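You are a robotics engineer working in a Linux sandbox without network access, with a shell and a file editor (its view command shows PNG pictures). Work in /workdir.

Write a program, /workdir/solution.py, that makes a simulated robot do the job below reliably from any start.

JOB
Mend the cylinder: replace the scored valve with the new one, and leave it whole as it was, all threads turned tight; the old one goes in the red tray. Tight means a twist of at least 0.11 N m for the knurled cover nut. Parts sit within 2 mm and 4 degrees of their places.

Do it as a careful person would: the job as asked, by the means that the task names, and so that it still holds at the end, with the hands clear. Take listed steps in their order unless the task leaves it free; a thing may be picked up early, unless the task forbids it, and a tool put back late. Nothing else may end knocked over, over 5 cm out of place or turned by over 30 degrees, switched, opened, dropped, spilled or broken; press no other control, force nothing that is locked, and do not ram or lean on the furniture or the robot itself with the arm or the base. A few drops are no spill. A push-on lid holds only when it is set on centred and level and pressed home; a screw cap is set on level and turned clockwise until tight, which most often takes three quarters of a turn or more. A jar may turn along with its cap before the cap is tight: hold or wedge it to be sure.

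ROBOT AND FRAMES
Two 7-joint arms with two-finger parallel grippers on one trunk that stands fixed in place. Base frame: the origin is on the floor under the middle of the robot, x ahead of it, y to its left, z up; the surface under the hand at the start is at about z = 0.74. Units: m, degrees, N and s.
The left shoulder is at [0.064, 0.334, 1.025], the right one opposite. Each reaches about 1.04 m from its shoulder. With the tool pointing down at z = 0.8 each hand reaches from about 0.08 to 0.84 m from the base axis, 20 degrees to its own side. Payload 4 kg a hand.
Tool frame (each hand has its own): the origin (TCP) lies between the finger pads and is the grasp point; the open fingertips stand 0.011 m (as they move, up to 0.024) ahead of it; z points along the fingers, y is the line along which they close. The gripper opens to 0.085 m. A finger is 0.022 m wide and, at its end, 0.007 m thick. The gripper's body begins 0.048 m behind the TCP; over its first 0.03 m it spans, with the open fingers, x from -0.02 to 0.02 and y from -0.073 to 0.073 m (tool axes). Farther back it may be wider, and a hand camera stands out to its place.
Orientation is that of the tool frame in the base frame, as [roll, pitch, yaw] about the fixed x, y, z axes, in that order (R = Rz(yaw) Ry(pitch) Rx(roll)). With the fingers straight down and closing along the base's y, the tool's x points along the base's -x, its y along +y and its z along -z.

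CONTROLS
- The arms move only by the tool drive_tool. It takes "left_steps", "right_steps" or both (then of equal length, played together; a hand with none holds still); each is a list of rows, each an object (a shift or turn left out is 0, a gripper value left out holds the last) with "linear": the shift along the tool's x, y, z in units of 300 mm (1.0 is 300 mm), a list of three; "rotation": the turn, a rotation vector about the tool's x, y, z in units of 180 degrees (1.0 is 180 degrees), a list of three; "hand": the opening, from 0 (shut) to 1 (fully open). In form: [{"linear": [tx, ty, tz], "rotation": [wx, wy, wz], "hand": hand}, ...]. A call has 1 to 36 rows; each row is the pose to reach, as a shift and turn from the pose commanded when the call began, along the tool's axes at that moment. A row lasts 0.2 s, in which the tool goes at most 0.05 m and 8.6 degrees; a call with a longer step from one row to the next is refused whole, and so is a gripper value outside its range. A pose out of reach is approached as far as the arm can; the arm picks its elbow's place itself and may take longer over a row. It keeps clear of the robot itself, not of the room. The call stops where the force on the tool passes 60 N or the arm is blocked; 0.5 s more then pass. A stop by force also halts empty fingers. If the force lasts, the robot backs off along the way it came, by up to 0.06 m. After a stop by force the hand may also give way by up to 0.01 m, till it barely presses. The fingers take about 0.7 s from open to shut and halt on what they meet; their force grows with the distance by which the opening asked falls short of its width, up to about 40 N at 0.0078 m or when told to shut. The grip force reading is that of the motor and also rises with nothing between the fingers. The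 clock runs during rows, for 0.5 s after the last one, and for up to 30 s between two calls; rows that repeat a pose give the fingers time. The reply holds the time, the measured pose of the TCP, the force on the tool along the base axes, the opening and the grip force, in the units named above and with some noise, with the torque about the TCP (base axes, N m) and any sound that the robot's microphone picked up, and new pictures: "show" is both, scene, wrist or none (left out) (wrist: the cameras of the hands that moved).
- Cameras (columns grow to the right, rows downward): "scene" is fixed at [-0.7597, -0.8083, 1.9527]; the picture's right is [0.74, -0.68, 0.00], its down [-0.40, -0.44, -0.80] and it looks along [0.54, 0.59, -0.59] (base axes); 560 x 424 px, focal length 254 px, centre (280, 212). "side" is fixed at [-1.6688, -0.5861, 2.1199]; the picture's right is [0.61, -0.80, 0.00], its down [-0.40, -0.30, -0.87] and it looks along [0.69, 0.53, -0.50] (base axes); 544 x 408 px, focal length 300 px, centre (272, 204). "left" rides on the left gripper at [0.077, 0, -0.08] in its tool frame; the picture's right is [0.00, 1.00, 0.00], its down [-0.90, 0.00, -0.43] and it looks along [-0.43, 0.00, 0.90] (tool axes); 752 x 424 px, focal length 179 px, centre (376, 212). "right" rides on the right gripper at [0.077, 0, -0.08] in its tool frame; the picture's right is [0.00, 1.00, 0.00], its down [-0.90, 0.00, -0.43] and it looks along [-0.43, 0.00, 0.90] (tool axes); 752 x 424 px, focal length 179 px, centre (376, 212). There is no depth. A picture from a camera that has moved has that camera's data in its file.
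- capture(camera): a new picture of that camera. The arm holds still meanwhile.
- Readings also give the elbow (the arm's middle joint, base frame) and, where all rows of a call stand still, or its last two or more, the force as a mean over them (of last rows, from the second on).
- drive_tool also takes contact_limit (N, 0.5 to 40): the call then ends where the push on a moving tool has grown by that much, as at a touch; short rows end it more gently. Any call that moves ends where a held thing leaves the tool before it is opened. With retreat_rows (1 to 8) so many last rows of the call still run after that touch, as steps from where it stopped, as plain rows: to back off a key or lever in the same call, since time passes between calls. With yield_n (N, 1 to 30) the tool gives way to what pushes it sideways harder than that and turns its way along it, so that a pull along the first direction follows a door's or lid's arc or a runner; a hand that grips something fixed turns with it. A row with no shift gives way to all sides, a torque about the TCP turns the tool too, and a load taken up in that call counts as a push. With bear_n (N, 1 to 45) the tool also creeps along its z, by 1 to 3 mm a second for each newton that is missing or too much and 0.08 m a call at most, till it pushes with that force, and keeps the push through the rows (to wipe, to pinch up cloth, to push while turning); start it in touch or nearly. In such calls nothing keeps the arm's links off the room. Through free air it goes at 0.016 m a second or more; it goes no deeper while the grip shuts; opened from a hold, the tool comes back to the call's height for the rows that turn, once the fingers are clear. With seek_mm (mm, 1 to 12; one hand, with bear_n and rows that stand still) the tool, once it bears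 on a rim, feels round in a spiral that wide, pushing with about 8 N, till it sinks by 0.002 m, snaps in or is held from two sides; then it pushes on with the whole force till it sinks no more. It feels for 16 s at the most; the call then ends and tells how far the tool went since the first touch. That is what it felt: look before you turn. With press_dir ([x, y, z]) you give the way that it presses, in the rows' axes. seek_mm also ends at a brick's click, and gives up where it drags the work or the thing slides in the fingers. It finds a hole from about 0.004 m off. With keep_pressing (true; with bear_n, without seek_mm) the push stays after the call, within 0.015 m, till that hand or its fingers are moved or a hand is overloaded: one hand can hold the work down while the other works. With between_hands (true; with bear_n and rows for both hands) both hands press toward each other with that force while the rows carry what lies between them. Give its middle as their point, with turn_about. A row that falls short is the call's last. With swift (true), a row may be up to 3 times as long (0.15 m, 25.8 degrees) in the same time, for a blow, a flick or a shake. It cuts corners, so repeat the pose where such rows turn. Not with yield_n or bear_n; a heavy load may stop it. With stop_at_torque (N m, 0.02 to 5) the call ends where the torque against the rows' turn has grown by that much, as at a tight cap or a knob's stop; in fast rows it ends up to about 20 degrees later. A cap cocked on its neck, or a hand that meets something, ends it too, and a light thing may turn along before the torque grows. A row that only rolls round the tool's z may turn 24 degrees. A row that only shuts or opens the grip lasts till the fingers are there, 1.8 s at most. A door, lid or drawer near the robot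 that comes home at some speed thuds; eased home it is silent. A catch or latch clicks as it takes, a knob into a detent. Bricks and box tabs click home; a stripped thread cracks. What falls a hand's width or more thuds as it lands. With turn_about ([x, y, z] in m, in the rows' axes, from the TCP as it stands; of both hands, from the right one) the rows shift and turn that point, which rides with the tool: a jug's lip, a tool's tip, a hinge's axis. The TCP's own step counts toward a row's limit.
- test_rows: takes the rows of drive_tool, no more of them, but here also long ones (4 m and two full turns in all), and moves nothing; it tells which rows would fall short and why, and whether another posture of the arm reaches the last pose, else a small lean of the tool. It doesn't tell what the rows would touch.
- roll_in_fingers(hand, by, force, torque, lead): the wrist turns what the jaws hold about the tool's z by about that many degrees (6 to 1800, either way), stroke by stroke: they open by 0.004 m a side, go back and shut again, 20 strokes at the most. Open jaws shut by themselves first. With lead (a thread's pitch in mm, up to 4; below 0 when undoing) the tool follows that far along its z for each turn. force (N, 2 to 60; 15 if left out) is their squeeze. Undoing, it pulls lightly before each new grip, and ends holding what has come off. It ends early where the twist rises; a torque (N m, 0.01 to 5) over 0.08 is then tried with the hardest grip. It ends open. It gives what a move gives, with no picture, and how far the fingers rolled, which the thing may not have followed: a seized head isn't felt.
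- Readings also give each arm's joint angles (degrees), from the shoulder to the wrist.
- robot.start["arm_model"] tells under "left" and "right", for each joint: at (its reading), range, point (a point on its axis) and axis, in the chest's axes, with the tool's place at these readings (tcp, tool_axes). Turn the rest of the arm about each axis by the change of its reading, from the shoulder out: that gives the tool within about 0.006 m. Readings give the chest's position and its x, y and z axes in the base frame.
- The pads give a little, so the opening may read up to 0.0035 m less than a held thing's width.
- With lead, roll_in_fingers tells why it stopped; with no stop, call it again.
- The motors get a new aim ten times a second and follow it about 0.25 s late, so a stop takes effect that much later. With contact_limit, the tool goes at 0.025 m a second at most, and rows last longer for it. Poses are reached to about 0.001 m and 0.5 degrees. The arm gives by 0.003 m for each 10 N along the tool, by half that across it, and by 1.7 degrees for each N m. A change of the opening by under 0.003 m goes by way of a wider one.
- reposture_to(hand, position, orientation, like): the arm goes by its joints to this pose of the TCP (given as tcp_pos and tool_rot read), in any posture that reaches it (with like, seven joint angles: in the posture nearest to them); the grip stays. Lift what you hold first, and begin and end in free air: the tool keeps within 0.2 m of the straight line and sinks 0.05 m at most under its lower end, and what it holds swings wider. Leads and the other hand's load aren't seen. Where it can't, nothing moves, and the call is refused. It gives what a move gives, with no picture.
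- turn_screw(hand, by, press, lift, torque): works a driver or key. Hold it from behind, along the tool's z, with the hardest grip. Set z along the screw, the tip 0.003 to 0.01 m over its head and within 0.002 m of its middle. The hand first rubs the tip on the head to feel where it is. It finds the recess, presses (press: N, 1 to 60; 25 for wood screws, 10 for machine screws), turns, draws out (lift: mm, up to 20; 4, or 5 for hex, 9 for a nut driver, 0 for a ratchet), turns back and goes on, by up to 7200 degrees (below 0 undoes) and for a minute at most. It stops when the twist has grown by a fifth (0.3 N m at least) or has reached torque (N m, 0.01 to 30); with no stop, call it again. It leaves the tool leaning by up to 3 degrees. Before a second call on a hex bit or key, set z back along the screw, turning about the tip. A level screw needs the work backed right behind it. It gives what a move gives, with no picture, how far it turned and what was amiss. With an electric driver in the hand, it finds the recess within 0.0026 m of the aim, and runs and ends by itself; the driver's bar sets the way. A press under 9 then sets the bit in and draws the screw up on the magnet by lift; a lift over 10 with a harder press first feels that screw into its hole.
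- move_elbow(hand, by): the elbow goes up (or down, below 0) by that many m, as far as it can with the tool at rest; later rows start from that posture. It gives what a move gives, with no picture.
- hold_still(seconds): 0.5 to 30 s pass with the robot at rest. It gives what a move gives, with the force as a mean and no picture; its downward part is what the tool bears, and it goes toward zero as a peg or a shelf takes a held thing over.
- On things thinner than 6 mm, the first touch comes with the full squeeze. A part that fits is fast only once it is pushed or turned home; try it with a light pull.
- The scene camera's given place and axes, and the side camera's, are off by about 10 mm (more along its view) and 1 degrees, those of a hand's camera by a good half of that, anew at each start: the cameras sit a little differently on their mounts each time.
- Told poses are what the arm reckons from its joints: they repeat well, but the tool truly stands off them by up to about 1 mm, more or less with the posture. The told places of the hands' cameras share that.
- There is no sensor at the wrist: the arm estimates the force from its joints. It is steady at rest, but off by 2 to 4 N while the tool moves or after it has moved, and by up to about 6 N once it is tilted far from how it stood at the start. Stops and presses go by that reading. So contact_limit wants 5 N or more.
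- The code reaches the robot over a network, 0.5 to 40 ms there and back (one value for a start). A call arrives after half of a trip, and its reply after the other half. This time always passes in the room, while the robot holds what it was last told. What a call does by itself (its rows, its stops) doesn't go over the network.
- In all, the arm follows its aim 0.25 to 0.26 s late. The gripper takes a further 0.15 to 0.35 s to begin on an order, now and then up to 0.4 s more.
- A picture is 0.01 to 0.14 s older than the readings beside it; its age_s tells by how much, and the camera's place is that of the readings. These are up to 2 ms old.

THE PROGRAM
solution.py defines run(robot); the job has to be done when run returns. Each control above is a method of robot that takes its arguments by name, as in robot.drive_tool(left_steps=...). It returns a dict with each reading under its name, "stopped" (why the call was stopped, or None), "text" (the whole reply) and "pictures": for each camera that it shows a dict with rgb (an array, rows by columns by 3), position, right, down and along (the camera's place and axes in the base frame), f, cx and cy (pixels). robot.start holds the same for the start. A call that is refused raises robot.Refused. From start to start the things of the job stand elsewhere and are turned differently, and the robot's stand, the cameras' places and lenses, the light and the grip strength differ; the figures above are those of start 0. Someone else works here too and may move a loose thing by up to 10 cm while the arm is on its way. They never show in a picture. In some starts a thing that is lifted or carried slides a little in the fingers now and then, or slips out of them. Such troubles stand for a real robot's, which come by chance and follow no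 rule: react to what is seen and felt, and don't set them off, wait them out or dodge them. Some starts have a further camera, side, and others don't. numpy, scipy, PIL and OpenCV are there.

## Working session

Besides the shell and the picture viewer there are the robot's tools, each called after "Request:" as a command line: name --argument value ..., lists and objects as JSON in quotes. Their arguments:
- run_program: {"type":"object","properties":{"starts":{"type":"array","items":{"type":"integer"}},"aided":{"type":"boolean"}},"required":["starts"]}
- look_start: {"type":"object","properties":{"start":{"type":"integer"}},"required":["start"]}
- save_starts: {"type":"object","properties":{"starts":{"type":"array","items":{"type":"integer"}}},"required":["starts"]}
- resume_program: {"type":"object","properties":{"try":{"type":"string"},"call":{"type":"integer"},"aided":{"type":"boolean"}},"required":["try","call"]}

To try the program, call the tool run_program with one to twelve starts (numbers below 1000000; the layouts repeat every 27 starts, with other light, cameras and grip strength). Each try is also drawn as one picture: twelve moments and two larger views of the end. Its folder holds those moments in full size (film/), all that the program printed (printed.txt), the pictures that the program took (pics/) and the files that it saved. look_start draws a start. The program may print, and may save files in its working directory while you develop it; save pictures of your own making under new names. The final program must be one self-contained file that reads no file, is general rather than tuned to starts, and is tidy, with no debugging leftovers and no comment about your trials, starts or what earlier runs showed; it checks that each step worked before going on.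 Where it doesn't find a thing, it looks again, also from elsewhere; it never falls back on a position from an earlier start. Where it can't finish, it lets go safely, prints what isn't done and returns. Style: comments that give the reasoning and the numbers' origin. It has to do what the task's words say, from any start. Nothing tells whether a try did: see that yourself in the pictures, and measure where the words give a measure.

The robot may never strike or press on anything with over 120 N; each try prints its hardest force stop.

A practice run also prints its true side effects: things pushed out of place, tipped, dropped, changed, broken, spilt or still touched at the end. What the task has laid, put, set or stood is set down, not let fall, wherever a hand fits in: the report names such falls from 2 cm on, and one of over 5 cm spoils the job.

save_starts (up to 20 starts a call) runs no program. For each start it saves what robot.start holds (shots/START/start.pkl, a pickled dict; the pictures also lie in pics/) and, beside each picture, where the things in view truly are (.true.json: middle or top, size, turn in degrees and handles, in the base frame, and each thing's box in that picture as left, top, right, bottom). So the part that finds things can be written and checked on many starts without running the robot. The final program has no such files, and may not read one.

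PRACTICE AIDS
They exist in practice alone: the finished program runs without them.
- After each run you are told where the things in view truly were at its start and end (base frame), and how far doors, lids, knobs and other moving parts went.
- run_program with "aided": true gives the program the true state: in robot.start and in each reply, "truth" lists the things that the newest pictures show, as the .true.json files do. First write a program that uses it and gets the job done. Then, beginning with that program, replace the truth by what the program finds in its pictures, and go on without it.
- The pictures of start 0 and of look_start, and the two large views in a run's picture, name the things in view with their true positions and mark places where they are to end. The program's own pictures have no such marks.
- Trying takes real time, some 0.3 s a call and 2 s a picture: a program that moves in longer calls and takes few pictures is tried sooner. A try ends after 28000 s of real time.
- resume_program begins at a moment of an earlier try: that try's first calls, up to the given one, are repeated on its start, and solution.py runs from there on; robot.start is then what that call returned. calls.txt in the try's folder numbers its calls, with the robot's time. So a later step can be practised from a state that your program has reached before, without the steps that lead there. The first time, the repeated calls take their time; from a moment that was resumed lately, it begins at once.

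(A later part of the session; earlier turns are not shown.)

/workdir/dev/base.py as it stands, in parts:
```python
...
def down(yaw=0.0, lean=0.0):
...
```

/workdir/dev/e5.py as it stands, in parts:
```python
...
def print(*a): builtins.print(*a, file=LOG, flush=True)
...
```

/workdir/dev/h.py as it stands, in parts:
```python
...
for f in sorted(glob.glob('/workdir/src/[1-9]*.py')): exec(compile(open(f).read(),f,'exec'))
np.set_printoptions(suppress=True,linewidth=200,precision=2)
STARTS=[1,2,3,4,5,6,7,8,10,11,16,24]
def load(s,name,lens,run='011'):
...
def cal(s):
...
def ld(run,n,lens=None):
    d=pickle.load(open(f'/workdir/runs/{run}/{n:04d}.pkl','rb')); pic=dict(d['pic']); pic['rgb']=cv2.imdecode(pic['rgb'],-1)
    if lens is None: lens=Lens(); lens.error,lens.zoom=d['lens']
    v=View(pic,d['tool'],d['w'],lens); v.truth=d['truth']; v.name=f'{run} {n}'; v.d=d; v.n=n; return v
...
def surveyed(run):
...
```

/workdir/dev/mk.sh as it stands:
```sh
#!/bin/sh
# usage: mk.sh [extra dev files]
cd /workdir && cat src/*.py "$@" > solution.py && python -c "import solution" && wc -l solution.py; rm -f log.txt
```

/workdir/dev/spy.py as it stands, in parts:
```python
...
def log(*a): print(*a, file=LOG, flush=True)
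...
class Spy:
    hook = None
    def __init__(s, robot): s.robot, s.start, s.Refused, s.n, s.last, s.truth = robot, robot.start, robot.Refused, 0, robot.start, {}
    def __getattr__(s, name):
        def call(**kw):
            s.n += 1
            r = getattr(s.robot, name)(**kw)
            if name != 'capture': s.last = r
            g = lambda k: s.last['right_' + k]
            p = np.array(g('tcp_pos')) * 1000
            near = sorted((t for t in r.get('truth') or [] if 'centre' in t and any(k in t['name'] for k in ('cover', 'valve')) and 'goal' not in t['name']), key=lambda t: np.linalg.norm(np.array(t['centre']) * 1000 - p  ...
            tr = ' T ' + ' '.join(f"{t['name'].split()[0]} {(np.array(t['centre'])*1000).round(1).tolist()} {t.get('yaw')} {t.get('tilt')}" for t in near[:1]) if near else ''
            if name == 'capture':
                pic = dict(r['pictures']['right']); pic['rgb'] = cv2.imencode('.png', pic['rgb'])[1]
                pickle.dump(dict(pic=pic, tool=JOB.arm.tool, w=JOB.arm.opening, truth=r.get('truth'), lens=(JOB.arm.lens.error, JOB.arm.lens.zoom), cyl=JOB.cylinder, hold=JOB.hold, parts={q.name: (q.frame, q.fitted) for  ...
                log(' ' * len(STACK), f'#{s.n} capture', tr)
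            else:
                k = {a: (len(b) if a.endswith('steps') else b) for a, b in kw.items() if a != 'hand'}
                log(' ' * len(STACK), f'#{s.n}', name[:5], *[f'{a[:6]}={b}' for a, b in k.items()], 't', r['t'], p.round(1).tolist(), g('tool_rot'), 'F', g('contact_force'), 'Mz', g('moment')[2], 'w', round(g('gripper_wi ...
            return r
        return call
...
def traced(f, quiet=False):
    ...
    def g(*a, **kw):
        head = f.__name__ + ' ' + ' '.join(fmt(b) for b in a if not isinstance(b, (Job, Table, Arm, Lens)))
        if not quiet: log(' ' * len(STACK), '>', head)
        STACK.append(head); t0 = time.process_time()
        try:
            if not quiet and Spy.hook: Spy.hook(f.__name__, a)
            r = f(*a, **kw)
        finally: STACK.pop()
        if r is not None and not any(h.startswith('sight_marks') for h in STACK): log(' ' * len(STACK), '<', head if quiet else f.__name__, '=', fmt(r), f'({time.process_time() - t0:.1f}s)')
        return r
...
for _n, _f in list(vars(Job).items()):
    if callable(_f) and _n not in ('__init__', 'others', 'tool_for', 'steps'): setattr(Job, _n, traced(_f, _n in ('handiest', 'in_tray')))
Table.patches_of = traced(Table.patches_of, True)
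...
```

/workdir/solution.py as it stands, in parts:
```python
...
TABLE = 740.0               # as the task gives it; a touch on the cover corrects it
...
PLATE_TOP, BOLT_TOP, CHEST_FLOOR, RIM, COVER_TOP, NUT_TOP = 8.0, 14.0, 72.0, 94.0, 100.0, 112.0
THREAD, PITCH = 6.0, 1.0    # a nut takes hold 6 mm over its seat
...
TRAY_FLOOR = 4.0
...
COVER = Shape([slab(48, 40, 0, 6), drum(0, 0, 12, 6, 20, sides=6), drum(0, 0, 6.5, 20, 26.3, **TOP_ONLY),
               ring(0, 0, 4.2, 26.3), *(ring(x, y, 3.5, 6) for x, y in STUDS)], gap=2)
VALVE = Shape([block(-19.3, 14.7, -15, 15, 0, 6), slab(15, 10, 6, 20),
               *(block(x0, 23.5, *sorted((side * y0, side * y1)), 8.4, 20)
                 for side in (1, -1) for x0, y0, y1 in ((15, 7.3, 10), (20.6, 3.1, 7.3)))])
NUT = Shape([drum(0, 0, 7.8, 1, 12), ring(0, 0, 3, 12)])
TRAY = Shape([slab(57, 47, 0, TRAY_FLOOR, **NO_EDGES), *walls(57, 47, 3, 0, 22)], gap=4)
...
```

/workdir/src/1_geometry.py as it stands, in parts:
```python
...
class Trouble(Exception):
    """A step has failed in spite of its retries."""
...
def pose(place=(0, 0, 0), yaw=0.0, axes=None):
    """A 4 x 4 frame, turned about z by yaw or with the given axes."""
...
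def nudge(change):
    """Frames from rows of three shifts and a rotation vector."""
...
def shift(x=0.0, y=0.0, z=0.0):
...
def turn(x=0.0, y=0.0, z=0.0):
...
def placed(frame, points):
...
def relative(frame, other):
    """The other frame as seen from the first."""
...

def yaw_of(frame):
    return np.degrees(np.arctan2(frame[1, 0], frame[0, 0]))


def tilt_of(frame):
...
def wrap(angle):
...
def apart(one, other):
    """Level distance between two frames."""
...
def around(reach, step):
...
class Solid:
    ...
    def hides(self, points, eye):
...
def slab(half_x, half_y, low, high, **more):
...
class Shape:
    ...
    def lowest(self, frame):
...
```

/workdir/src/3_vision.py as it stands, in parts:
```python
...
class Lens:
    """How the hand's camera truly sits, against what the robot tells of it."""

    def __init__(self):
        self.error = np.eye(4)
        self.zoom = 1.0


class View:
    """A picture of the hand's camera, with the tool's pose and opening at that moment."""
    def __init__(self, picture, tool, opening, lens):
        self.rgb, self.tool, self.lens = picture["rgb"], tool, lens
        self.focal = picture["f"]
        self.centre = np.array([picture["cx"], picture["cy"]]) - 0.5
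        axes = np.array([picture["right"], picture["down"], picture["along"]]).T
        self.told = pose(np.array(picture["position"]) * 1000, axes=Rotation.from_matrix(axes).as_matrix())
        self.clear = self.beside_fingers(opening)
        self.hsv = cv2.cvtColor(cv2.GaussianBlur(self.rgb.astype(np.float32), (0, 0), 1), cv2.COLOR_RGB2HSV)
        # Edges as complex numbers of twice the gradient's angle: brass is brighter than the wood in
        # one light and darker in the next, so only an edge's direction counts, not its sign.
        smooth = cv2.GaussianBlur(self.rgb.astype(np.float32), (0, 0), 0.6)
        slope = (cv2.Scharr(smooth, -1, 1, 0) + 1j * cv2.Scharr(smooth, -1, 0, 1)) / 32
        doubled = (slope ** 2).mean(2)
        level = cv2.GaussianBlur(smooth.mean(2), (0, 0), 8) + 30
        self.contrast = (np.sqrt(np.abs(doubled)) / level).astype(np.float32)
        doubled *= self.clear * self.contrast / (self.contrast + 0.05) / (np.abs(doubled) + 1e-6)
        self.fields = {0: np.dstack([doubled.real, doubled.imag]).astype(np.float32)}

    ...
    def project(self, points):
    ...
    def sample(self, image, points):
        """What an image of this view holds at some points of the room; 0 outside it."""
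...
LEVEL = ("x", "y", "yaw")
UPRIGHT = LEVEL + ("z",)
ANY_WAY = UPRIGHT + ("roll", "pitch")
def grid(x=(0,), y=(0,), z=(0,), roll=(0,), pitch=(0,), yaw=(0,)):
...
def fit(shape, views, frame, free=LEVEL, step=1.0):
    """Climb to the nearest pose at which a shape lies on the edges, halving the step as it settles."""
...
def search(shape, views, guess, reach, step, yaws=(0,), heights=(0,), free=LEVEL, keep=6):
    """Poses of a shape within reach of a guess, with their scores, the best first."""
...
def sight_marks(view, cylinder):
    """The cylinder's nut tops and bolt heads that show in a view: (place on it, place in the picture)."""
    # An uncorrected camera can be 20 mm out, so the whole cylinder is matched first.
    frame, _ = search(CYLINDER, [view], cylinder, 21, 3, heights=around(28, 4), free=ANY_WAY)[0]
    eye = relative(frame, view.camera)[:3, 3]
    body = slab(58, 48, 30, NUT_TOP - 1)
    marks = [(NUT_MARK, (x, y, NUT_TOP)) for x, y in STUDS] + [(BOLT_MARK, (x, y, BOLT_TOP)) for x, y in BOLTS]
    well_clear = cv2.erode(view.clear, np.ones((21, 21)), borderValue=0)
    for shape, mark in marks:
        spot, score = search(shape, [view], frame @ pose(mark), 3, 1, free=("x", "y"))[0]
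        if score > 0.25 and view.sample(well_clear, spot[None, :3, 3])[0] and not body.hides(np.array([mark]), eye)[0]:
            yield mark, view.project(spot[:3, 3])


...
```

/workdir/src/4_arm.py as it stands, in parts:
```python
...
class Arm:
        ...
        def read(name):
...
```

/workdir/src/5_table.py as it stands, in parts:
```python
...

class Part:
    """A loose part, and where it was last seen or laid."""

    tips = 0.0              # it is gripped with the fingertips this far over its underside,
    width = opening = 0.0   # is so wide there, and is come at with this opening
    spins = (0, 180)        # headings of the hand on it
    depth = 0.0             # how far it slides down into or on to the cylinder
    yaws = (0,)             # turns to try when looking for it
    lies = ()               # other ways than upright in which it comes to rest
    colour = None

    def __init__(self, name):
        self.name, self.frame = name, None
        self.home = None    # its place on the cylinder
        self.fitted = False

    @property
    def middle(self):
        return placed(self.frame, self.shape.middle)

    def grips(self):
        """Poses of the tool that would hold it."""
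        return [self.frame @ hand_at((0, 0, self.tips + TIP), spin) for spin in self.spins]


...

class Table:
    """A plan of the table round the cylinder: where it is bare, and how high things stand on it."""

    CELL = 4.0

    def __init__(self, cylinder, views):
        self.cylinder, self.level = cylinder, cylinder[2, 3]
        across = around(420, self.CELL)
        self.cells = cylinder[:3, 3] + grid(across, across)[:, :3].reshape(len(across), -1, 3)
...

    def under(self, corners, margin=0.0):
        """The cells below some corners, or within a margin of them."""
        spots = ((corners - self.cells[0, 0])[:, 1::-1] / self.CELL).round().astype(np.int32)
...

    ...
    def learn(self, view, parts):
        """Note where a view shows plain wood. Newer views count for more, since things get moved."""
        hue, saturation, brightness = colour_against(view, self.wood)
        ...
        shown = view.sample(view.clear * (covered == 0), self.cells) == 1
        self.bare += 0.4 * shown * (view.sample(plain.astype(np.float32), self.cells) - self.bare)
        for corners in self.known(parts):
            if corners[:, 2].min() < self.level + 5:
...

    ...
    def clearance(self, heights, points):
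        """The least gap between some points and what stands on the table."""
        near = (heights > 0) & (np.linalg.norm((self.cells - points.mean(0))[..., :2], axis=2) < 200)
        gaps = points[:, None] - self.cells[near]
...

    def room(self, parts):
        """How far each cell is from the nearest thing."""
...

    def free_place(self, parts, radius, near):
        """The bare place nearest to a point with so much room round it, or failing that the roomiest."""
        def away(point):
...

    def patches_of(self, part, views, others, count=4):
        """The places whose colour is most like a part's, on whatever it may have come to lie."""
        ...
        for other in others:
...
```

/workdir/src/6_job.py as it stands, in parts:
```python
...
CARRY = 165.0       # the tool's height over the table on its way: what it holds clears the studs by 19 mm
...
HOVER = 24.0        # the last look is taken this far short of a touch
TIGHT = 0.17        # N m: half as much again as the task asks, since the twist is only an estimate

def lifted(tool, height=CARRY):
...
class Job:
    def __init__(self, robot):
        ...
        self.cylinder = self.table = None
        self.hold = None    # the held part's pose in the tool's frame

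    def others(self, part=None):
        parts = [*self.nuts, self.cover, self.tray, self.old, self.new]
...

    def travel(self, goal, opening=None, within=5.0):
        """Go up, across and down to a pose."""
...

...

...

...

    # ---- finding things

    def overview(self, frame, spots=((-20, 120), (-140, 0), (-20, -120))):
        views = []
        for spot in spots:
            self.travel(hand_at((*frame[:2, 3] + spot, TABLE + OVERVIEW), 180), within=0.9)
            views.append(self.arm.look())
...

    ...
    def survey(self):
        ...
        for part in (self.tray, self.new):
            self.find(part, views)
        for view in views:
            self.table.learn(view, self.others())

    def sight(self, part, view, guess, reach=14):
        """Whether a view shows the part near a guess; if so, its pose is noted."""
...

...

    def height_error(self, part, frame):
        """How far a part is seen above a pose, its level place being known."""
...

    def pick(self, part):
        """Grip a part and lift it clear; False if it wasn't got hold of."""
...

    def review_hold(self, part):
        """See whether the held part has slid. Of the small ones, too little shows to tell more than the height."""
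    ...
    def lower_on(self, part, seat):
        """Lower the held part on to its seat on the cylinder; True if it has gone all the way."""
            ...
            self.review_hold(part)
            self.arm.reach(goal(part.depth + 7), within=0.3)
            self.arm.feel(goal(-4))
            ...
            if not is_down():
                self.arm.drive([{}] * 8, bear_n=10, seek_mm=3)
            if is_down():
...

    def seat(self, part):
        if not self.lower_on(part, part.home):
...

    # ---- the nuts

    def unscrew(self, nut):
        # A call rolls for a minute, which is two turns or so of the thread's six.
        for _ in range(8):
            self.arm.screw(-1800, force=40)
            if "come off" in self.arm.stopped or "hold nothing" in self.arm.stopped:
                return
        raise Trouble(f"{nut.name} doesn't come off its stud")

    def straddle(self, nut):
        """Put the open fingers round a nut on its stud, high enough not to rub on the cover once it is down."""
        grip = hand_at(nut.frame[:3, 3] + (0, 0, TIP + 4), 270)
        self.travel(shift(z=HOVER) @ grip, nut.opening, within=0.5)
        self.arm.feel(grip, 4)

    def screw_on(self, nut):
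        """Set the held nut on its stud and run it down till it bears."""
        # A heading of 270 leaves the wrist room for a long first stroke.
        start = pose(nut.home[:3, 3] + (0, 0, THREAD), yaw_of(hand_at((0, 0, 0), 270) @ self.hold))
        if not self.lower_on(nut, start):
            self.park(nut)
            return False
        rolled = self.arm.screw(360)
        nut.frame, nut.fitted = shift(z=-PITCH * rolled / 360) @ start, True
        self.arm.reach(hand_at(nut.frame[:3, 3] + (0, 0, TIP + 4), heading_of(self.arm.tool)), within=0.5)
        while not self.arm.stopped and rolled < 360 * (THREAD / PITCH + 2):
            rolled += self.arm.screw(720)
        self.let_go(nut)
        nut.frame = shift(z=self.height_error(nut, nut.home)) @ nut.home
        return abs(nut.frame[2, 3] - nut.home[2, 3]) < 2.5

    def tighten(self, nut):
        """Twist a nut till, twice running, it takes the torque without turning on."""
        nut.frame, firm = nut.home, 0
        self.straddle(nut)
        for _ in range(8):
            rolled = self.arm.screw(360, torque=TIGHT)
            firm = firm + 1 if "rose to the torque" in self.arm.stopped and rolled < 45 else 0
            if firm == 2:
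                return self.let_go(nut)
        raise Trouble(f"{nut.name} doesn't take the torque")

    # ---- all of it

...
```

```bash
cd /workdir && cat > dev/v3.py <<'E'
exec(open('dev/h.py').read())
import re
def sets():
    for s in STARTS:
        lens,C=cal(s); V=[load(s,n,lens) for n in ('survey0','survey1','survey2','cal1','cal2','cal3','cal4','cal5')]; yield s,V,C
    for s in (0,2,5):
        V,C=surveyed(f'012_start{s}'); yield f'n{s}',V,C
out={}
for s,V,C in sets():
    A=np.vstack([np.c_[v.tool[:3,:3],np.eye(3)[:,:2]] for v in V]); y=np.concatenate([v.told[:3,3]-v.tool[:3,3] for v in V])
    a=np.linalg.lstsq(A,y,rcond=None)[0]
    lens=V[0].lens; S=[(v,*m) for v in V for m in sight_marks(v,C)]; T=np.round(C[:2,3]/10)*10
    def errors(u):
        lens.error, lens.zoom = nudge(u[:6]), 1 + u[6] / 100
        frame = C @ pose((u[7], u[8], 0), u[9]); e=[]
        for view, mark, spot in S:
            p=placed(frame, mark); o=view.tool[:3,3]; p=o+placed(turn(u[10],u[11]),p-o)
            e.append(view.project(p) - spot)
        return np.concatenate(e)
    r0=least_squares(lambda u:errors(np.r_[u,0,0]),np.zeros(10),loss='soft_l1',f_scale=.4)
    r=least_squares(errors,np.zeros(12),loss='soft_l1',f_scale=.4)
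    print(s,'b',a[3:],'res',(A@a-y).std().round(2),'| dC',placed(C,(*r0.x[7:9],0))[:2]-T,round(r0.cost,2),'| tilt: dC',placed(C,(*r.x[7:9],0))[:2]-T,r.x[10:],round(r.cost,2))
E
python dev/v3.py
```

```text
1 b [-0.01  0.54] res 0.11 | dC [-0.44  0.29] 1.5 | tilt: dC [-0.39  0.28] [0.01 0.03] 1.47
2 b [-0.17  0.68] res 0.11 | dC [-0.05  1.66] 1.05 | tilt: dC [-0.08  1.63] [ 0.02 -0.03] 1.03
3 b [ 0.45 -0.17] res 0.14 | dC [ 0.2  -0.11] 2.26 | tilt: dC [ 0.25 -0.07] [-0.03  0.04] 2.23
4 b [-0.4   0.57] res 0.15 | dC [-0.52  0.99] 1.38 | tilt: dC [-0.45  0.88] [0.08 0.04] 1.26
5 b [-0.18 -0.35] res 0.17 | dC [ 0.08 -0.54] 1.26 | tilt: dC [ 0.02 -0.47] [-0.06 -0.04] 1.19
6 b [-0.36  0.29] res 0.12 | dC [-0.05  0.53] 1.24 | tilt: dC [-0.09  0.47] [ 0.04 -0.03] 1.21
7 b [ 0.07 -0.62] res 0.13 | dC [-0.45 -0.75] 2.04 | tilt: dC [-0.4  -0.67] [-0.05  0.04] 2.0
8 b [-0.31  0.36] res 0.2 | dC [0.06 1.72] 2.21 | tilt: dC [-0.12  1.58] [ 0.09 -0.13] 1.89
10 b [0.5  0.29] res 0.12 | dC [0.64 0.33] 1.01 | tilt: dC [0.66 0.37] [-0.03  0.02] 0.99
11 b [-0.15  0.41] res 0.14 | dC [0.16 0.95] 2.44 | tilt: dC [0.09 0.76] [ 0.14 -0.05] 2.17
16 b [-0.37  0.05] res 0.16 | dC [-0.37 -0.14] 2.35 | tilt: dC [-0.4  0.1] [-0.19 -0.02] 1.78
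24 b [-0.48 -0.05] res 0.2 | dC [-1.07  1.17] 2.32 | tilt: dC [-0.98  1.15] [0.02 0.06] 2.26
n0 b [0.14 0.72] res 0.17 | dC [0.53 1.39] 1.36 | tilt: dC [0.56 1.4 ] [-0.01  0.02] 1.36
n2 b [-0.14  0.64] res 0.12 | dC [-0.   1.6] 1.14 | tilt: dC [-0.06  1.55] [ 0.03 -0.03] 1.12
n5 b [-0.2  -0.39] res 0.13 | dC [ 0.06 -0.52] 1.73 | tilt: dC [-0.02 -0.41] [-0.08 -0.04] 1.64
```

```bash
cd /workdir && mkdir -p old && cp -r src old/src_v1 && python - <<'E'
p='/workdir/src/3_vision.py'; s=open(p).read()
s=s.replace('''    def __init__(self):
        self.error = np.eye(4)
''','''    def __init__(self, mount):
        self.mount = mount      # its told place in the tool's frame
        self.error = np.eye(4)
''')
s=s.replace('''        self.told = pose(np.array(picture["position"]) * 1000, axes=Rotation.from_matrix(axes).as_matrix())
''','''        # Its place is reckoned from the tool's, so that eye and fingers share the arm's small errors.
        self.told = pose(placed(tool, lens.mount), axes=Rotation.from_matrix(axes).as_matrix())
''')
s=s.replace('''    body = slab(58, 48, 30, NUT_TOP - 1)
''','''    body = slab(58, 48, 30, NUT_TOP - 1)    # with 10 mm to spare, so that no half-hidden bolt counts
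''')
open(p,'w').write(s)

p='/workdir/src/1_geometry.py'; s=open(p).read()
s=s.replace('''def yaw_of(frame):''','''def rotation_of(frame):
    return Rotation.from_matrix(frame[:3, :3]).as_rotvec(degrees=True)


def yaw_of(frame):''')
open(p,'w').write(s)
E
cat > src/4_arm.py <<'E'
# ---------------------------------------------------------------- the arm

DOWN = pose(axes=np.diag([-1.0, 1.0, -1.0]))    # fingers down, the camera on the robot's side
SHOULDER = np.array([64.0, -334.0, 1025.0])
TIP = 23.8          # nearly shut fingertips stand this far ahead of the tool's origin
TOUCH = 8.0         # N: twice the error of the force reading on a moving tool
# The hand's bulk in the tool's frame: body, knuckles, wrist and camera.
HAND = np.vstack([grid((-20, 20), around(66, 22), (-48, -78)), grid((-20, 20), around(44, 22), (-18,)),
                  grid(around(45, 22.5), around(40, 20), (-80, -120, -160, -220)),
                  grid((60, 80, 100), around(24, 24), (-68, -110))])[:, :3]


def fingers(opening):
    """Points on the fingers, in the tool's frame: 22 mm wide, and thickening from 7 mm at their ends."""
    return np.array([(x, side * (opening / 2 + thick), TIP - back) for x in (-11, 0, 11) for side in (1, -1)
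                     for thick, back in ((0, 0), (7, 0), (12, 20))])


def hand_at(place, heading):
    """The tool pointing down at a place; at a heading of 180 the camera is on the far side."""
    return pose(place, heading) @ DOWN


def leaning(tips, lean):
    """The tool with its fingertips at a pose, but leaned (camera up) and raised so that no corner dips."""
    return tips @ shift(z=-11 * abs(np.sin(np.radians(lean)))) @ turn(y=lean) @ shift(z=-TIP)


def heading_of(tool):
    return np.degrees(np.arctan2(-tool[0, 1], tool[1, 1]))


def wrist_angle(tool):
    """About what the last joint reads at this pose of the tool, with the elbow up."""
    x, y, _ = tool[:3, 3] - SHOULDER
    return wrap(heading_of(tool) - 180 - np.degrees(np.arctan2(y, x)))


class Arm:
    """One arm, its gripper and its camera."""

    def __init__(self, robot, side):
        self.robot, self.side = robot, side
        self.load = None    # the width of what the fingers hold
        self.note(robot.start)
        camera = np.array(robot.start["pictures"][side]["position"]) * 1000
        self.lens = Lens(placed(np.linalg.inv(self.tool), camera))

    def note(self, reply, aim=None):
        def read(name):
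            return np.array(reply[f"{self.side}_{name}"], float)

        axes = Rotation.from_euler("xyz", read("tool_rot"), degrees=True).as_matrix()
        self.tool = pose(read("tcp_pos") * 1000, axes=axes)
        self.opening = read("gripper_width") * 1000
        self.joints = read("joint angles")
        self.stopped = reply.get("stopped") or ""
        # Rows count from the commanded pose, which isn't told. The tool hunts round it by half a mm,
        # so it is carried on from call to call, and only drawn toward the readings.
        if aim is None or self.stopped:
            self.aim = self.tool
        else:
            off = relative(aim, self.tool)
            self.aim = aim @ nudge(0.3 * np.r_[off[:3, 3], rotation_of(off)])
        # Fingers that are told to shut go on closing once they are empty.
        if self.load and (self.opening < 6 or "left the tool" in self.stopped):
            self.load = None
            raise Slipped

    def drive(self, aims, opening=None, **options):
        changes = [relative(self.aim, aim) for aim in aims]
        rows = [dict(linear=(change[:3, 3] / 300).tolist(), rotation=(rotation_of(change) / 180).tolist())
                for change in changes]
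        if opening is not None:
            rows[0]["hand"] = min(opening / 85, 1)
        self.note(self.robot.drive_tool(**{f"{self.side}_steps": rows}, **options), aims[-1])

    def move(self, goal, step, opening=None, **options):
        """Go straight to a pose by `step` mm a row, turning the way that the wrist has room for.
        Returns how far from it the fingertips stayed."""
        for _ in range(4):
            start = self.aim
            spin = wrap(self.joints[6] + heading_of(goal) - heading_of(start)) - self.joints[6]
            lean = rotation_of(relative(start, turn(z=-spin) @ goal))
            way = goal[:3, 3] - start[:3, 3]
            count = int(max(np.linalg.norm(way) / step, (abs(spin) + np.linalg.norm(lean)) / 8.4)) + 1
            # 21 rows of 8.4 degrees keep a call's turn under a half, where a rotation vector flips.
            aims = [pose(start[:3, 3] + way * share, spin * share) @ pose(axes=start[:3, :3]) @ turn(*lean * share)
                    for share in np.arange(1, min(count, 21) + 1) / count]
            # The last pose is repeated, so that the reading is that of an arm at rest.
            self.drive(aims + aims[-1:] * 2, opening, **options)
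            if count <= 21 or self.stopped:
                break
        return np.linalg.norm(placed(self.tool, (0, 0, TIP)) - placed(goal, (0, 0, TIP)))

    def reach(self, goal, opening=None, step=30.0):
        """Move through free air; a miss of over 0.6 mm is worth a second go."""
        miss = self.move(goal, step, opening)
        if miss > 0.6 and not self.stopped:
            miss = self.move(goal, step)
        if miss > 10:
            raise Trouble(f"the hand ended {miss:.0f} mm from where it was sent")

    def feel(self, goal, step=2.0, limit=TOUCH):
        """Go gently to a pose, or till a touch; returns how far from it the fingertips stayed."""
        return self.move(goal, step, contact_limit=limit)

    def seek(self):
        """Bear down and feel round till the held part sinks into its place."""
        self.drive([self.aim] * 8, bear_n=10, seek_mm=3)
        self.aim = self.tool

    def grip(self, opening):
        self.load = None
        self.drive([self.aim], opening)

    def screw(self, by, **options):
        """Turn a nut along its thread, clockwise above 0; returns how far the fingers rolled."""
        self.load = None
        reply = self.robot.roll_in_fingers(hand=self.side, by=by, lead=PITCH if by > 0 else -PITCH, **options)
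        self.note(reply)
        return abs(reply.get("fingers rolled", 0))

    def raise_elbow(self):
        """Long rolls swing the elbow out; the camera is corrected, and the arm is truest, with it up."""
        if abs(self.joints[2]) > 35:
            self.note(self.robot.move_elbow(hand=self.side, by=0.3))

    def view_from(self, reply):
        return View(reply["pictures"][self.side], self.tool, self.opening, self.lens)

    def look(self):
        return self.view_from(self.robot.capture(camera=self.side))


E
python - <<'E'
p='/workdir/src/5_table.py'; s=open(p).read()
old=s[s.index('class Part:'):s.index('class Table:')]
new='''def tipped(angle):
    return [turn(x=angle), turn(x=-angle), turn(y=angle), turn(y=-angle)]


class Part:
    """A loose part, and where it was last seen or laid."""

    shape = colour = None
    seen = 0.0          # it counts as found from this score on: between its own and that of wood grain
    yaws = (0,)         # turns to try when looking for it
    lies = ()           # other ways than upright in which it comes to rest
    tips = 0.0          # it is gripped with the fingertips this far over its underside,
    spins = (0, 180)    # at these headings,
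    play = 14.0         # and come at with the fingers this much wider than it is
    depth = 0.0         # how far it slides down into or on to the cylinder

    def __init__(self, name):
        self.name, self.frame = name, None
        self.home = None        # its place on the cylinder
        self.fitted = False     # whether it is there
        self.misses = []        # poses of the tool that have failed to get hold of it

    @property
    def middle(self):
        return placed(self.frame, self.shape.middle)

    def resting(self, place, lie):
        """Its pose when it lies that way on a place."""
        x, y, _ = placed(lie, self.shape.middle)
        return pose(place) @ shift(-x, -y, -self.shape.lowest(lie)) @ lie

    def span(self, tool):
        """From where to where it reaches between the fingers of a tool at this pose."""
        _, y, z = placed(relative(tool, self.frame), self.shape.corners).T
        between = y[z <= max(TIP, z.min())]
        return between.min(), between.max()

    def grips(self):
        """Poses of the tool that would hold it, each with how awkward it is; 0 is fit for fitting it."""
        if tilt_of(self.frame) < 45:
            ways = [(0, 0)] if self.fitted else itertools.product((0, -20, 20, -35, 35), (0, -6, 6))
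            for (lean, aside), spin in itertools.product(ways, self.spins):
                tips = self.frame @ hand_at((0, 0, self.tips), spin) @ shift(x=aside)
                yield leaning(tips, lean), abs(lean) + 3 * abs(aside) + round(tilt_of(self.frame))
            return
        # One that has fallen over is best taken with the camera low and on the side of its top:
        # leaning the hand the other way then stands it up.
        x, y, _ = self.frame[:3, 2 if tilt_of(self.frame) < 150 else 0]
        place = (*self.middle[:2], self.shape.lowest(self.frame) + 2)
        for spin, lean, aside in itertools.product(range(0, 360, 90), (-20, 0, 20), (0, -6, 6)):
            tool = leaning(hand_at(place, np.degrees(np.arctan2(-y, -x)) + spin) @ shift(x=aside), lean)
            yield tool @ shift(y=np.mean(self.span(tool))), 30 + lean + 3 * abs(aside) + 60 * (spin > 0)


class Nut(Part):
    shape, seen, colour = NUT, 0.36, staticmethod(brassy)
    lies = [turn(z=yaw) @ turn(y=90) for yaw in range(0, 180, 20)]
    tips, spins = 2.0, range(0, 360, 15)
    depth = NUT_TOP - COVER_TOP - THREAD


class Cover(Part):
    shape, seen = COVER, 0.26
    yaws, lies = range(-90, 90, 10), tipped(14)
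    tips, spins, play = 7.5, (90, 270), 18.0    # by its boss
    depth = NUT_TOP - RIM


class Valve(Part):
    shape, seen, colour = VALVE, 0.22, staticmethod(brassy)
    yaws, lies = range(0, 360, 15), tipped(25) + tipped(108) + [turn(x=180)]
    tips, play = 10.0, 8.0      # by its block; opened wider, the fingers don't fit into the chest
    depth = RIM - CHEST_FLOOR


class ScoredValve(Valve):
    seen, colour = 0.2, staticmethod(dark)


class Tray(Part):
    shape, seen, colour = TRAY, 0.35, staticmethod(red)
    yaws = range(-90, 90, 10)


'''
s=s.replace(old,new)
s=s.replace('''        self.bare += 0.4 * shown * (view.sample(plain.astype(np.float32), self.cells) - self.bare)
''','''        weight = np.where(self.away(view.tool[:3, 3]) < 70, 0.6, 0.4)
        self.bare += weight * shown * (view.sample(plain.astype(np.float32), self.cells) - self.bare)
''').replace('''Newer views count for more, since things get moved.''','''Things get moved, so the newest and nearest view decides.''')
s=s.replace('''    def under(self, corners''','''    def away(self, point):
        return np.linalg.norm((self.cells - point)[..., :2], axis=2)

    def under(self, corners''')
s=s.replace("(np.linalg.norm((self.cells - points.mean(0))[..., :2], axis=2) < 200)","(self.away(points.mean(0)) < 200)")
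old=s[s.index('    def room('):s.index('    def patches_of(')]
new='''    def free_place(self, parts, radius):
        """The bare place nearest to the cylinder with so much room round it, or failing that the roomiest."""
        room = ndimage.distance_transform_edt(self.heights(parts) == 0) * self.CELL
        stretch, way = self.away(SHOULDER), self.away(self.cylinder[:3, 3])
        # Nearer to the shoulder than 320 mm the arm is folded too tightly to turn the hand freely;
        # 135 mm from the cylinder's middle the gripper's body passes its corners.
        handy = (stretch > 320) & (stretch < 620) & (way > 135)
        behind = np.maximum(self.cells[..., 0] - self.cylinder[0, 3], 0)
        cost = way + 3 * behind + 100 * np.maximum(radius - room, 0)
        return self.cells[handy][cost[handy].argmin()]

'''
s=s.replace(old,new).replace("others, count=4)","others, count=6)")
open(p,'w').write(s)
E
python - <<'E'
p='/workdir/src/6_job.py'; s=open(p).read()
def swap(a,b,new):
    global s
    s=s[:s.index(a)]+new+s[s.index(b):]
swap('    def travel(','    # ---- finding things','''    def travel(self, goal, opening=None):
        """Go up, across and down to a pose."""
        arm = self.arm
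        if apart(arm.aim, goal) > 5 or np.linalg.norm(rotation_of(relative(arm.aim, goal))) > 10:
            if arm.aim[2, 3] < TABLE + CARRY - 5:
                arm.move(lifted(arm.aim), 30)
            arm.reach(lifted(goal), opening)
            arm.raise_elbow()
        arm.reach(goal, opening)

    def handiest(self, part, choices, opening):
        """Of some poses of the tool and their awkwardness, the one that leaves the hand room and suits the arm."""
        def effort(tool, awkward):
            wrist = wrist_angle(tool)
            # The wrist leans freely to the sides, but not far along the arm.
            outward = (tool[:2, 3] - SHOULDER[:2]) / apart(tool, pose(SHOULDER))
            missed = sum(np.allclose(tool[:3, :3], miss[:3, :3], atol=0.3) and apart(tool, miss) < 10
                         for miss in part.misses)
            return (abs(wrist - self.arm.joints[6]) / 2 + 5 * max(abs(wrist) - 130, 0) + 10 * awkward
                    + 300 * abs(tool[:2, 2] @ outward) + 40 * max(125 - tilt_of(tool), 0) + 300 * missed)

        heights = self.table.heights(self.others(part))
        best, least = None, np.inf
        for tool, awkward in sorted(choices, key=lambda choice: effort(*choice)):
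            cost = effort(tool, awkward)
            if cost >= least:
                break
            if not part.fitted:
                for points, margin in ((HAND, 15), (fingers(opening(tool)), 7)):
                    cost += 2000 * max(1 - self.table.clearance(heights, placed(tool, points)) / margin, 0) ** 2
            if cost < least:
                best, least = (tool, awkward), cost
        return best

''')
s=s.replace(", within=0.9)",")")
s=s.replace("            self.find(part, views)\n","            self.look_for(part, views)\n")
swap('    def sight(','    def height_error(','''    def hidden(self, point, view):
        """Whether the cylinder stands between the camera and a point beside it."""
        point, eye = placed(np.linalg.inv(self.cylinder), [point, view.camera[:3, 3]])
        return point[2] < CHEST_FLOOR and slab(48, 40, 0, COVER_TOP).hides(point[None], eye)[0]

    def best_match(self, part, found):
        """The best of some poses and scores, leaving out those that put the part inside something else."""
        heights = self.table.heights(self.others(part), strangers=False)
        for frame, score in sorted(found, key=lambda each: -each[1]):
            top = (*placed(frame, part.shape.middle)[:2], placed(frame, part.shape.corners)[:, 2].max())
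            if heights[self.table.away(top) < 4].max(initial=0) + self.table.level < top[2] - 6:
                return frame, score
        return None, 0.0

    def sight(self, part):
        """Whether the part shows near where it was last, and lying the same way; if so, its pose is noted."""
        frame, score = self.best_match(part, search(part.shape, [self.arm.look()], part.frame, 14, 2, part.yaws))
        if score > part.seen:
            part.frame = frame
        return score > part.seen

    def match(self, part, views, place, step, free):
        """The best pose and score for a part near a place, however it lies."""
        views = [view for view in views if not self.hidden(place + part.shape.middle, view)]
        if len(views) < 2:
            return None, 0.0
        found = [each for lie in (np.eye(4), *part.lies) for each in
                 search(part.shape, views, part.resting(place, lie), 14, step, part.yaws, (-4, 0, 4), UPRIGHT, 2)]
        found.sort(key=lambda each: -each[1])
        frame, score = self.best_match(part, [fit(part.shape, views, frame, free, 2) for frame, _ in found[:4]])
        if frame is None or tilt_of(frame) > 20:
            return frame, score
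        # Unless the pictures are clearly against it, it stands level, and on the table.
        level = part.resting((*placed(frame, part.shape.middle)[:2], frame[2, 3]), turn(z=yaw_of(frame)))
        for guess, freedom in ((shift(z=self.table.level - level[2, 3]) @ level, LEVEL), (level, UPRIGHT)):
            plain, plain_score = fit(part.shape, views, guess, freedom)
            if plain_score > 0.9 * score:
                return plain, score
        return frame, score

    def look_round(self, point):
        """Views of a point from three sides, each from as low as the hand has room."""
        heights = self.table.heights(self.others())
        outward = np.append(point[:2] - self.cylinder[:2, 3], 0)
        point = point + outward * 25 / max(np.linalg.norm(outward), 50)
        views = []
        for heading in (90, 180, 270) if self.arm.joints[6] < 0 else (270, 180, 90):
            tool = hand_at(point + (0, 0, 70), heading)
            while self.table.clearance(heights, placed(tool, np.vstack([HAND, fingers(85)]))) < 25:
                tool = shift(z=20) @ tool
            self.travel(tool, opening=85)
            views.append(self.arm.look())
        return views

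    def likely_places(self, part, views):
        """Where it is worth trying the part's shape: at patches of its colour, and on top of the cylinder."""
        if part.colour:
            places = list(self.table.patches_of(part, views, self.others(part)))
        else:
            places = [frame[:3, 3] for frame, _ in search(part.shape, views, self.cylinder, 280, 6, part.yaws, keep=4)]
        if part.frame is not None and apart(part.frame, self.cylinder) < 100:
            levels = {NUT: [COVER_TOP], COVER: [RIM + 3, NUT_TOP - 4], VALVE: [CHEST_FLOOR + 3, RIM - 7]}[part.shape]
            places += list(placed(self.cylinder, grid((-30, 0, 30), (-26, 0, 26), levels)[:, :3]))
        return places

    def look_for(self, part, views):
        """Search some views for a part, then the whole table from two sets of places, and check from close by."""
        for spots in (None, *LOOKOUTS):
            views = self.overview(self.cylinder, spots) if spots else views
            found = [self.match(part, views[:3], place, 3.5, UPRIGHT) for place in self.likely_places(part, views)]
            checked = []
            for guess, score in sorted(found, key=lambda each: -each[1]):
                if score < part.seen / 3 or len(checked) == 3 or any(apart(guess, other) < 15 for other in checked):
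                    continue
                checked.append(guess)
                middle = placed(guess, part.shape.middle)
                place = np.append(middle[:2], part.shape.lowest(guess))
                frame, score = self.match(part, self.look_round(middle), place, 2, ANY_WAY)
                if score > part.seen:
                    part.frame = frame
                    return
        raise Trouble(f"{part.name} isn't to be found")

    def find(self, part):
        """Look at a loose part where it was last, and search for it if it has gone."""
        above = [(lifted(hand_at(part.middle, heading)), 0) for heading in range(60, 301, 30)]
        # From the cylinder's side the camera would have the chest in its way.
        above = [(tool, max(apart(tool, self.cylinder) - apart(tool @ shift(x=77), self.cylinder), 0) / 3)
                 for tool, _ in above]
        self.travel(self.handiest(part, above, lambda tool: 85)[0], opening=None if self.arm.load else 60)
        if not self.sight(part):
            self.look_for(part, None)

''')
s=s.replace("        for spots in (None, *LOOKOUTS):\n","        for spots in ((None,) if views else ()) + LOOKOUTS:\n")
s=s.replace("def overview(self, frame, spots=((-20, 120), (-140, 0), (-20, -120))):","def overview(self, frame, spots=LOOKOUTS[0]):")
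s=s.replace('''TIGHT = 0.17''','''LOOKOUTS = (((-20, 120), (-140, 0), (-20, -120)), ((-160, 200), (40, 0), (-160, -200)))     # from the cylinder
TIGHT = 0.17''')
swap('    def pick(','    def review_hold(','''    def aim_at(self, part):
        """Hover short of the best grip on a part; returns that grip and the part's width in it."""
        grip, self.awkward = self.handiest(part, list(part.grips()), lambda tool: np.ptp(part.span(tool)) + part.play)
        width = np.ptp(part.span(grip))
        self.travel(grip @ shift(z=-HOVER), width + part.play)
        return grip, width

    def pick(self, part):
        """Grip a part and lift it clear; False if it wasn't got hold of."""
        arm = self.arm
        if not part.fitted:
            self.find(part)
            self.aim_at(part)
            if not self.sight(part) and not self.awkward:
                self.look_for(part, self.look_round(part.middle))
        grip, width = self.aim_at(part)
        if arm.feel(grip, 4) < 6:
            arm.grip(0)
        # The pads give, so the opening reads up to 3.5 mm short.
        if not (8 if self.awkward else width - 3.5) < arm.opening < width + 3:
            part.misses.append(grip)
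            arm.grip(width + part.play)
            arm.reach(grip @ shift(z=-HOVER), step=8)
            self.recover(part)
            return False
        # Closing, the fingers have centred the part between them.
        self.hold = shift(y=-np.mean(part.span(arm.tool))) @ relative(arm.tool, part.frame)
        if part.fitted and part in self.nuts:
            self.unscrew(part)
        arm.load, part.fitted = width, False
        if arm.feel(shift(z=HOVER) @ arm.aim, 4, limit=20) > 5:
            part.frame = arm.tool @ self.hold
            self.let_go(part)
            self.recover(part)
            return False
        return True

    def tool_for(self, frame):
        """Where the tool is when the held part is at this pose."""
        return frame @ np.linalg.inv(self.hold)

    def let_go(self, part):
        self.arm.grip(self.arm.opening + part.play)
        self.arm.move(self.arm.aim @ shift(z=-HOVER), 8)

    def best_way_down(self, part, places):
        """The handiest pose of the tool that stands the held part on one of some places."""
        lie = np.eye(4)
        if tilt_of(self.hold) < 135:
            # It was picked up lying. The hand can lean by 50 degrees before its body nears the table;
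            # let go within 45 degrees of upright, a nut or a valve drops on to its foot.
            lie = min((DOWN @ turn(y=lean) @ self.hold for lean in (0, 50)), key=lambda each: tilt_of(each) // 25)
        choices = [(self.tool_for(part.resting(place, turn(z=yaw) @ lie)), 10 * (index > 0))
                   for index, place in enumerate(places) for yaw in range(0, 360, 15)]
        return self.handiest(part, choices, lambda tool: self.arm.load + part.play)[0]

    def set_down(self, part, goal):
        """Lower the held part till it bears, let go, and see whether it stands."""
        self.travel(shift(z=HOVER) @ goal)
        self.arm.feel(shift(z=-10) @ goal)
        part.frame = goal @ self.hold
        self.let_go(part)
        if tilt_of(part.frame) > 1 or not self.sight(part):
            self.look_for(part, self.look_round(part.middle))
        return tilt_of(part.frame) < 20

    def park(self, part):
        """Lay the held part on bare table near the cylinder, with room round it for the open fingers."""
        radius = max(part.shape.radius, 22) + (45 if self.awkward else 18)
        for _ in range(3):
            place = self.table.free_place(self.others(part), radius)
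            goal = self.best_way_down(part, [place])
            self.travel(lifted(goal))
            part.frame = self.arm.tool @ self.hold
            if not self.awkward:
                self.table.learn(self.arm.look(), self.others())
            if self.table.clearance(self.table.heights(self.others(part)), place[None]) > radius - 10:
                break
        return self.set_down(part, goal)

    def in_tray(self, part):
        x, y, z = relative(self.tray.frame, pose(part.middle))[:3, 3]
        return abs(x) < 47 and abs(y) < 37 and z < 22

    def put_in_tray(self, part):
        self.find(self.tray)
        places = placed(self.tray.frame, grid((0, -22, 22), (0, -12, 12), (TRAY_FLOOR,))[:, :3])
        return self.set_down(part, self.best_way_down(part, places)) and self.in_tray(part)

''')
s=s.replace("self.arm.reach(goal(part.depth + 7), within=0.3)","self.arm.reach(goal(part.depth + 7))").replace("self.arm.drive([{}] * 8, bear_n=10, seek_mm=3)","self.arm.seek()")
swap('    def seat(','    # ---- the nuts','''    def check_seat(self, part):
        """Let go of a part on the cylinder, and see whether it sits as low as it should."""
        part.frame, part.fitted = part.home, True
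        self.let_go(part)
        if abs(self.height_error(part, part.home)) < 2.5:
            return True
        self.recover(part)
        return part.fitted and part.frame[2, 3] - part.home[2, 3] < 2

    def seat(self, part):
        if self.lower_on(part, part.home):
            return self.check_seat(part)
        self.park(part)
        return False

    def deliver(self, part, put):
        """Pick a part up and put it somewhere, anew if it is dropped or doesn't end up there."""
        for _ in range(12):
            try:
                if not self.pick(part):
                    continue
                if self.awkward:
                    self.park(part)
                elif put(part):
                    return
            except Slipped:
                print(f"{part.name} has slipped from the fingers.".capitalize())
                part.frame = self.arm.tool @ self.hold
                self.recover(part)
        raise Trouble(f"{part.name} can't be brought to its place")

    def recover(self, part):
        """Find out what has become of a part that isn't where it was thought to be."""
        self.arm.move(lifted(self.arm.aim), 15)
        self.look_for(part, self.look_round(np.append(part.middle[:2], TABLE + RIM)))
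        part.fitted = (apart(part.frame, part.home) < 2.5 and tilt_of(part.frame) < 4
                       and part.frame[2, 3] < part.home[2, 3] + THREAD + 3
                       and (part in self.nuts or abs(np.sin(np.radians(yaw_of(relative(part.home, part.frame))))) < 0.1))

''')
swap('    def unscrew(','    # ---- all of it','''    def unscrew(self, nut):
        # A call rolls for a minute, which is two turns or so of the thread's six.
        for _ in range(8):
            self.arm.screw(-1800, force=40)
            if "come off" in self.arm.stopped:
                return
            if "hold nothing" in self.arm.stopped or "left the tool" in self.arm.stopped:
                raise Slipped
        raise Trouble(f"{nut.name} doesn't come off its stud")

    def nut_grip(self, nut, height):
        """The tool round a nut that is so far up its thread, too high to rub on the cover once it is down."""
        return hand_at(nut.home[:3, 3] + (0, 0, height + TIP + 4), heading_of(self.arm.aim))

    def turn_tight(self, most):
        """Turn a nut by up to so many degrees, till it takes the torque twice running without moving on."""
        firm = 0
        for _ in range(12):
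            rolled = self.arm.screw(720, torque=TIGHT)
            most -= rolled
            firm = (firm + 1 if rolled < 45 else 1) if self.arm.stopped else 0
            if firm == 2 or most < 0:
                break
        return firm == 2 and ("rose to the torque" in self.arm.stopped or "too hard" in self.arm.stopped)

    def screw_on(self, nut):
        """Set the held nut on its stud and run it down till it bears."""
        if not self.lower_on(nut, pose(nut.home[:3, 3] + (0, 0, THREAD), yaw_of(self.arm.aim @ self.hold))):
            self.park(nut)
            return False
        # One turn makes it fast on the thread; then the fingers can be centred on the stud.
        rolled = self.arm.screw(360, torque=TIGHT)
        self.arm.reach(self.nut_grip(nut, THREAD - PITCH * rolled / 360))
        self.turn_tight(360 * (THREAD / PITCH + 1) - rolled)
        return self.check_seat(nut)

    def tighten(self, nut):
        """Try each nut again once all are down: drawing one down eases its neighbours."""
        grip = self.nut_grip(nut, 0)
        self.travel(shift(z=HOVER) @ grip, opening=30)
        self.arm.feel(grip, 4)
        if not self.turn_tight(720) or not self.check_seat(nut):
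            raise Trouble(f"{nut.name} doesn't come tight")

''')
s=s.replace('''        self.hold = None    # the held part's pose in the tool's frame
''','''        self.hold = None        # the held part's pose in the tool's frame
        self.awkward = False    # whether it is held only well enough to be laid somewhere better
''')
open(p,'w').write(s)
p='/workdir/dev/h.py'; s=open(p).read()
s=s.replace("np.set_printoptions","Lens.__init__.__defaults__=((77,0,-80),)\nnp.set_printoptions",1)
s=s.replace("lens=Lens(); lens.error,lens.zoom=d['lens']","lens=Lens(*d['lens'][2:]); lens.error,lens.zoom=d['lens'][:2]")
open(p,'w').write(s)
p='/workdir/dev/spy.py'; s=open(p).read()
s=s.replace("JOB.arm.lens.zoom)","JOB.arm.lens.zoom, JOB.arm.lens.mount)").replace("'tool_for', 'steps')","'tool_for', 'steps', 'hidden', 'best_match', 'nut_grip')").replace("('handiest', 'in_tray')","('handiest', 'in_tray', 'match')").replace("h.startswith('sight_marks')","h.startswith(('sight_marks', 'match'))")
s=s.replace("            r = getattr(s.robot, name)(**kw)\n","            r = s.inject(name, kw) or getattr(s.robot, name)(**kw)\n").replace("    hook = None\n","    hook = None\n    def inject(s, name, kw): return None\n")
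open(p,'w').write(s)
E
cat > dev/drop.py <<'E'

# ---- injected slips
RNG = np.random.default_rng(); PLAN = dict(left=0, where='any', rows=0)
def arm_slip(where):
    PLAN.update(left=1, where=where, rows=RNG.integers(1, 9 if where == 'cyl' else 25))
def inject(s, name, kw):
    rows = kw.get('right_steps')
    if not (PLAN['left'] and rows and JOB.arm.load and not JOB.awkward and 'bear_n' not in kw): return None
    for k, row in enumerate(rows[:-2]):
        p = placed(JOB.arm.aim, np.array(row['linear']) * 300)
        if PLAN['where'] == 'cyl' and np.linalg.norm(p[:2] - JOB.cylinder[:2, 3]) > 110: continue
        PLAN['rows'] -= 0.25 if 'contact_limit' in kw else 1
        if PLAN['rows'] <= 0:
            PLAN['left'] = 0
            rows = [dict(r) for r in rows[:k + 1] + rows[k:k + 1] * 3]; rows[max(k - 1, 0)]['hand'] = (JOB.arm.load + 8) / 85
            s.robot.drive_tool(right_steps=rows); s.n += 1
            log('INJECT', p.round())
            return s.robot.drive_tool(right_steps=[dict(hand=0)])
Spy.inject = inject
def dropping(job, part, put, where):
    arm_slip(where); t0 = job.robot.last['t']; job.deliver(part, put); PLAN['left'] = 0
    log('CYCLE', part.name, where, job.robot.last['t'] - t0)
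E
cat > dev/s_nut.py <<'E'
def steps(job):
    nut = job.nuts[RNG.integers(4)]
    def on_stud(part):
        ok = job.lower_on(nut, pose(nut.home[:3, 3] + (0, 0, THREAD), yaw_of(job.arm.aim @ job.hold))); log('ONSTUD', ok)
        return job.park(nut)
    def loop():
        job.deliver(nut, job.park)
        for k in range(20):
            if job.robot.last['t'] > 950: break
            if k % 3 == 2: dropping(job, job.new, lambda p: job.travel(shift(z=8) @ lifted(hand_at(job.cylinder[:3, 3] + (-120, 0, 0), 120))) or job.park(p), 'any')
            else: dropping(job, nut, on_stud, 'cyl')
    return [('survey', job.survey), ('loop', loop)]
Job.steps = steps
E
dev/mk.sh dev/spy.py dev/drop.py dev/s_nut.py; python -m pyflakes solution.py 2>/dev/null | head
```

```text
1278 solution.py
```

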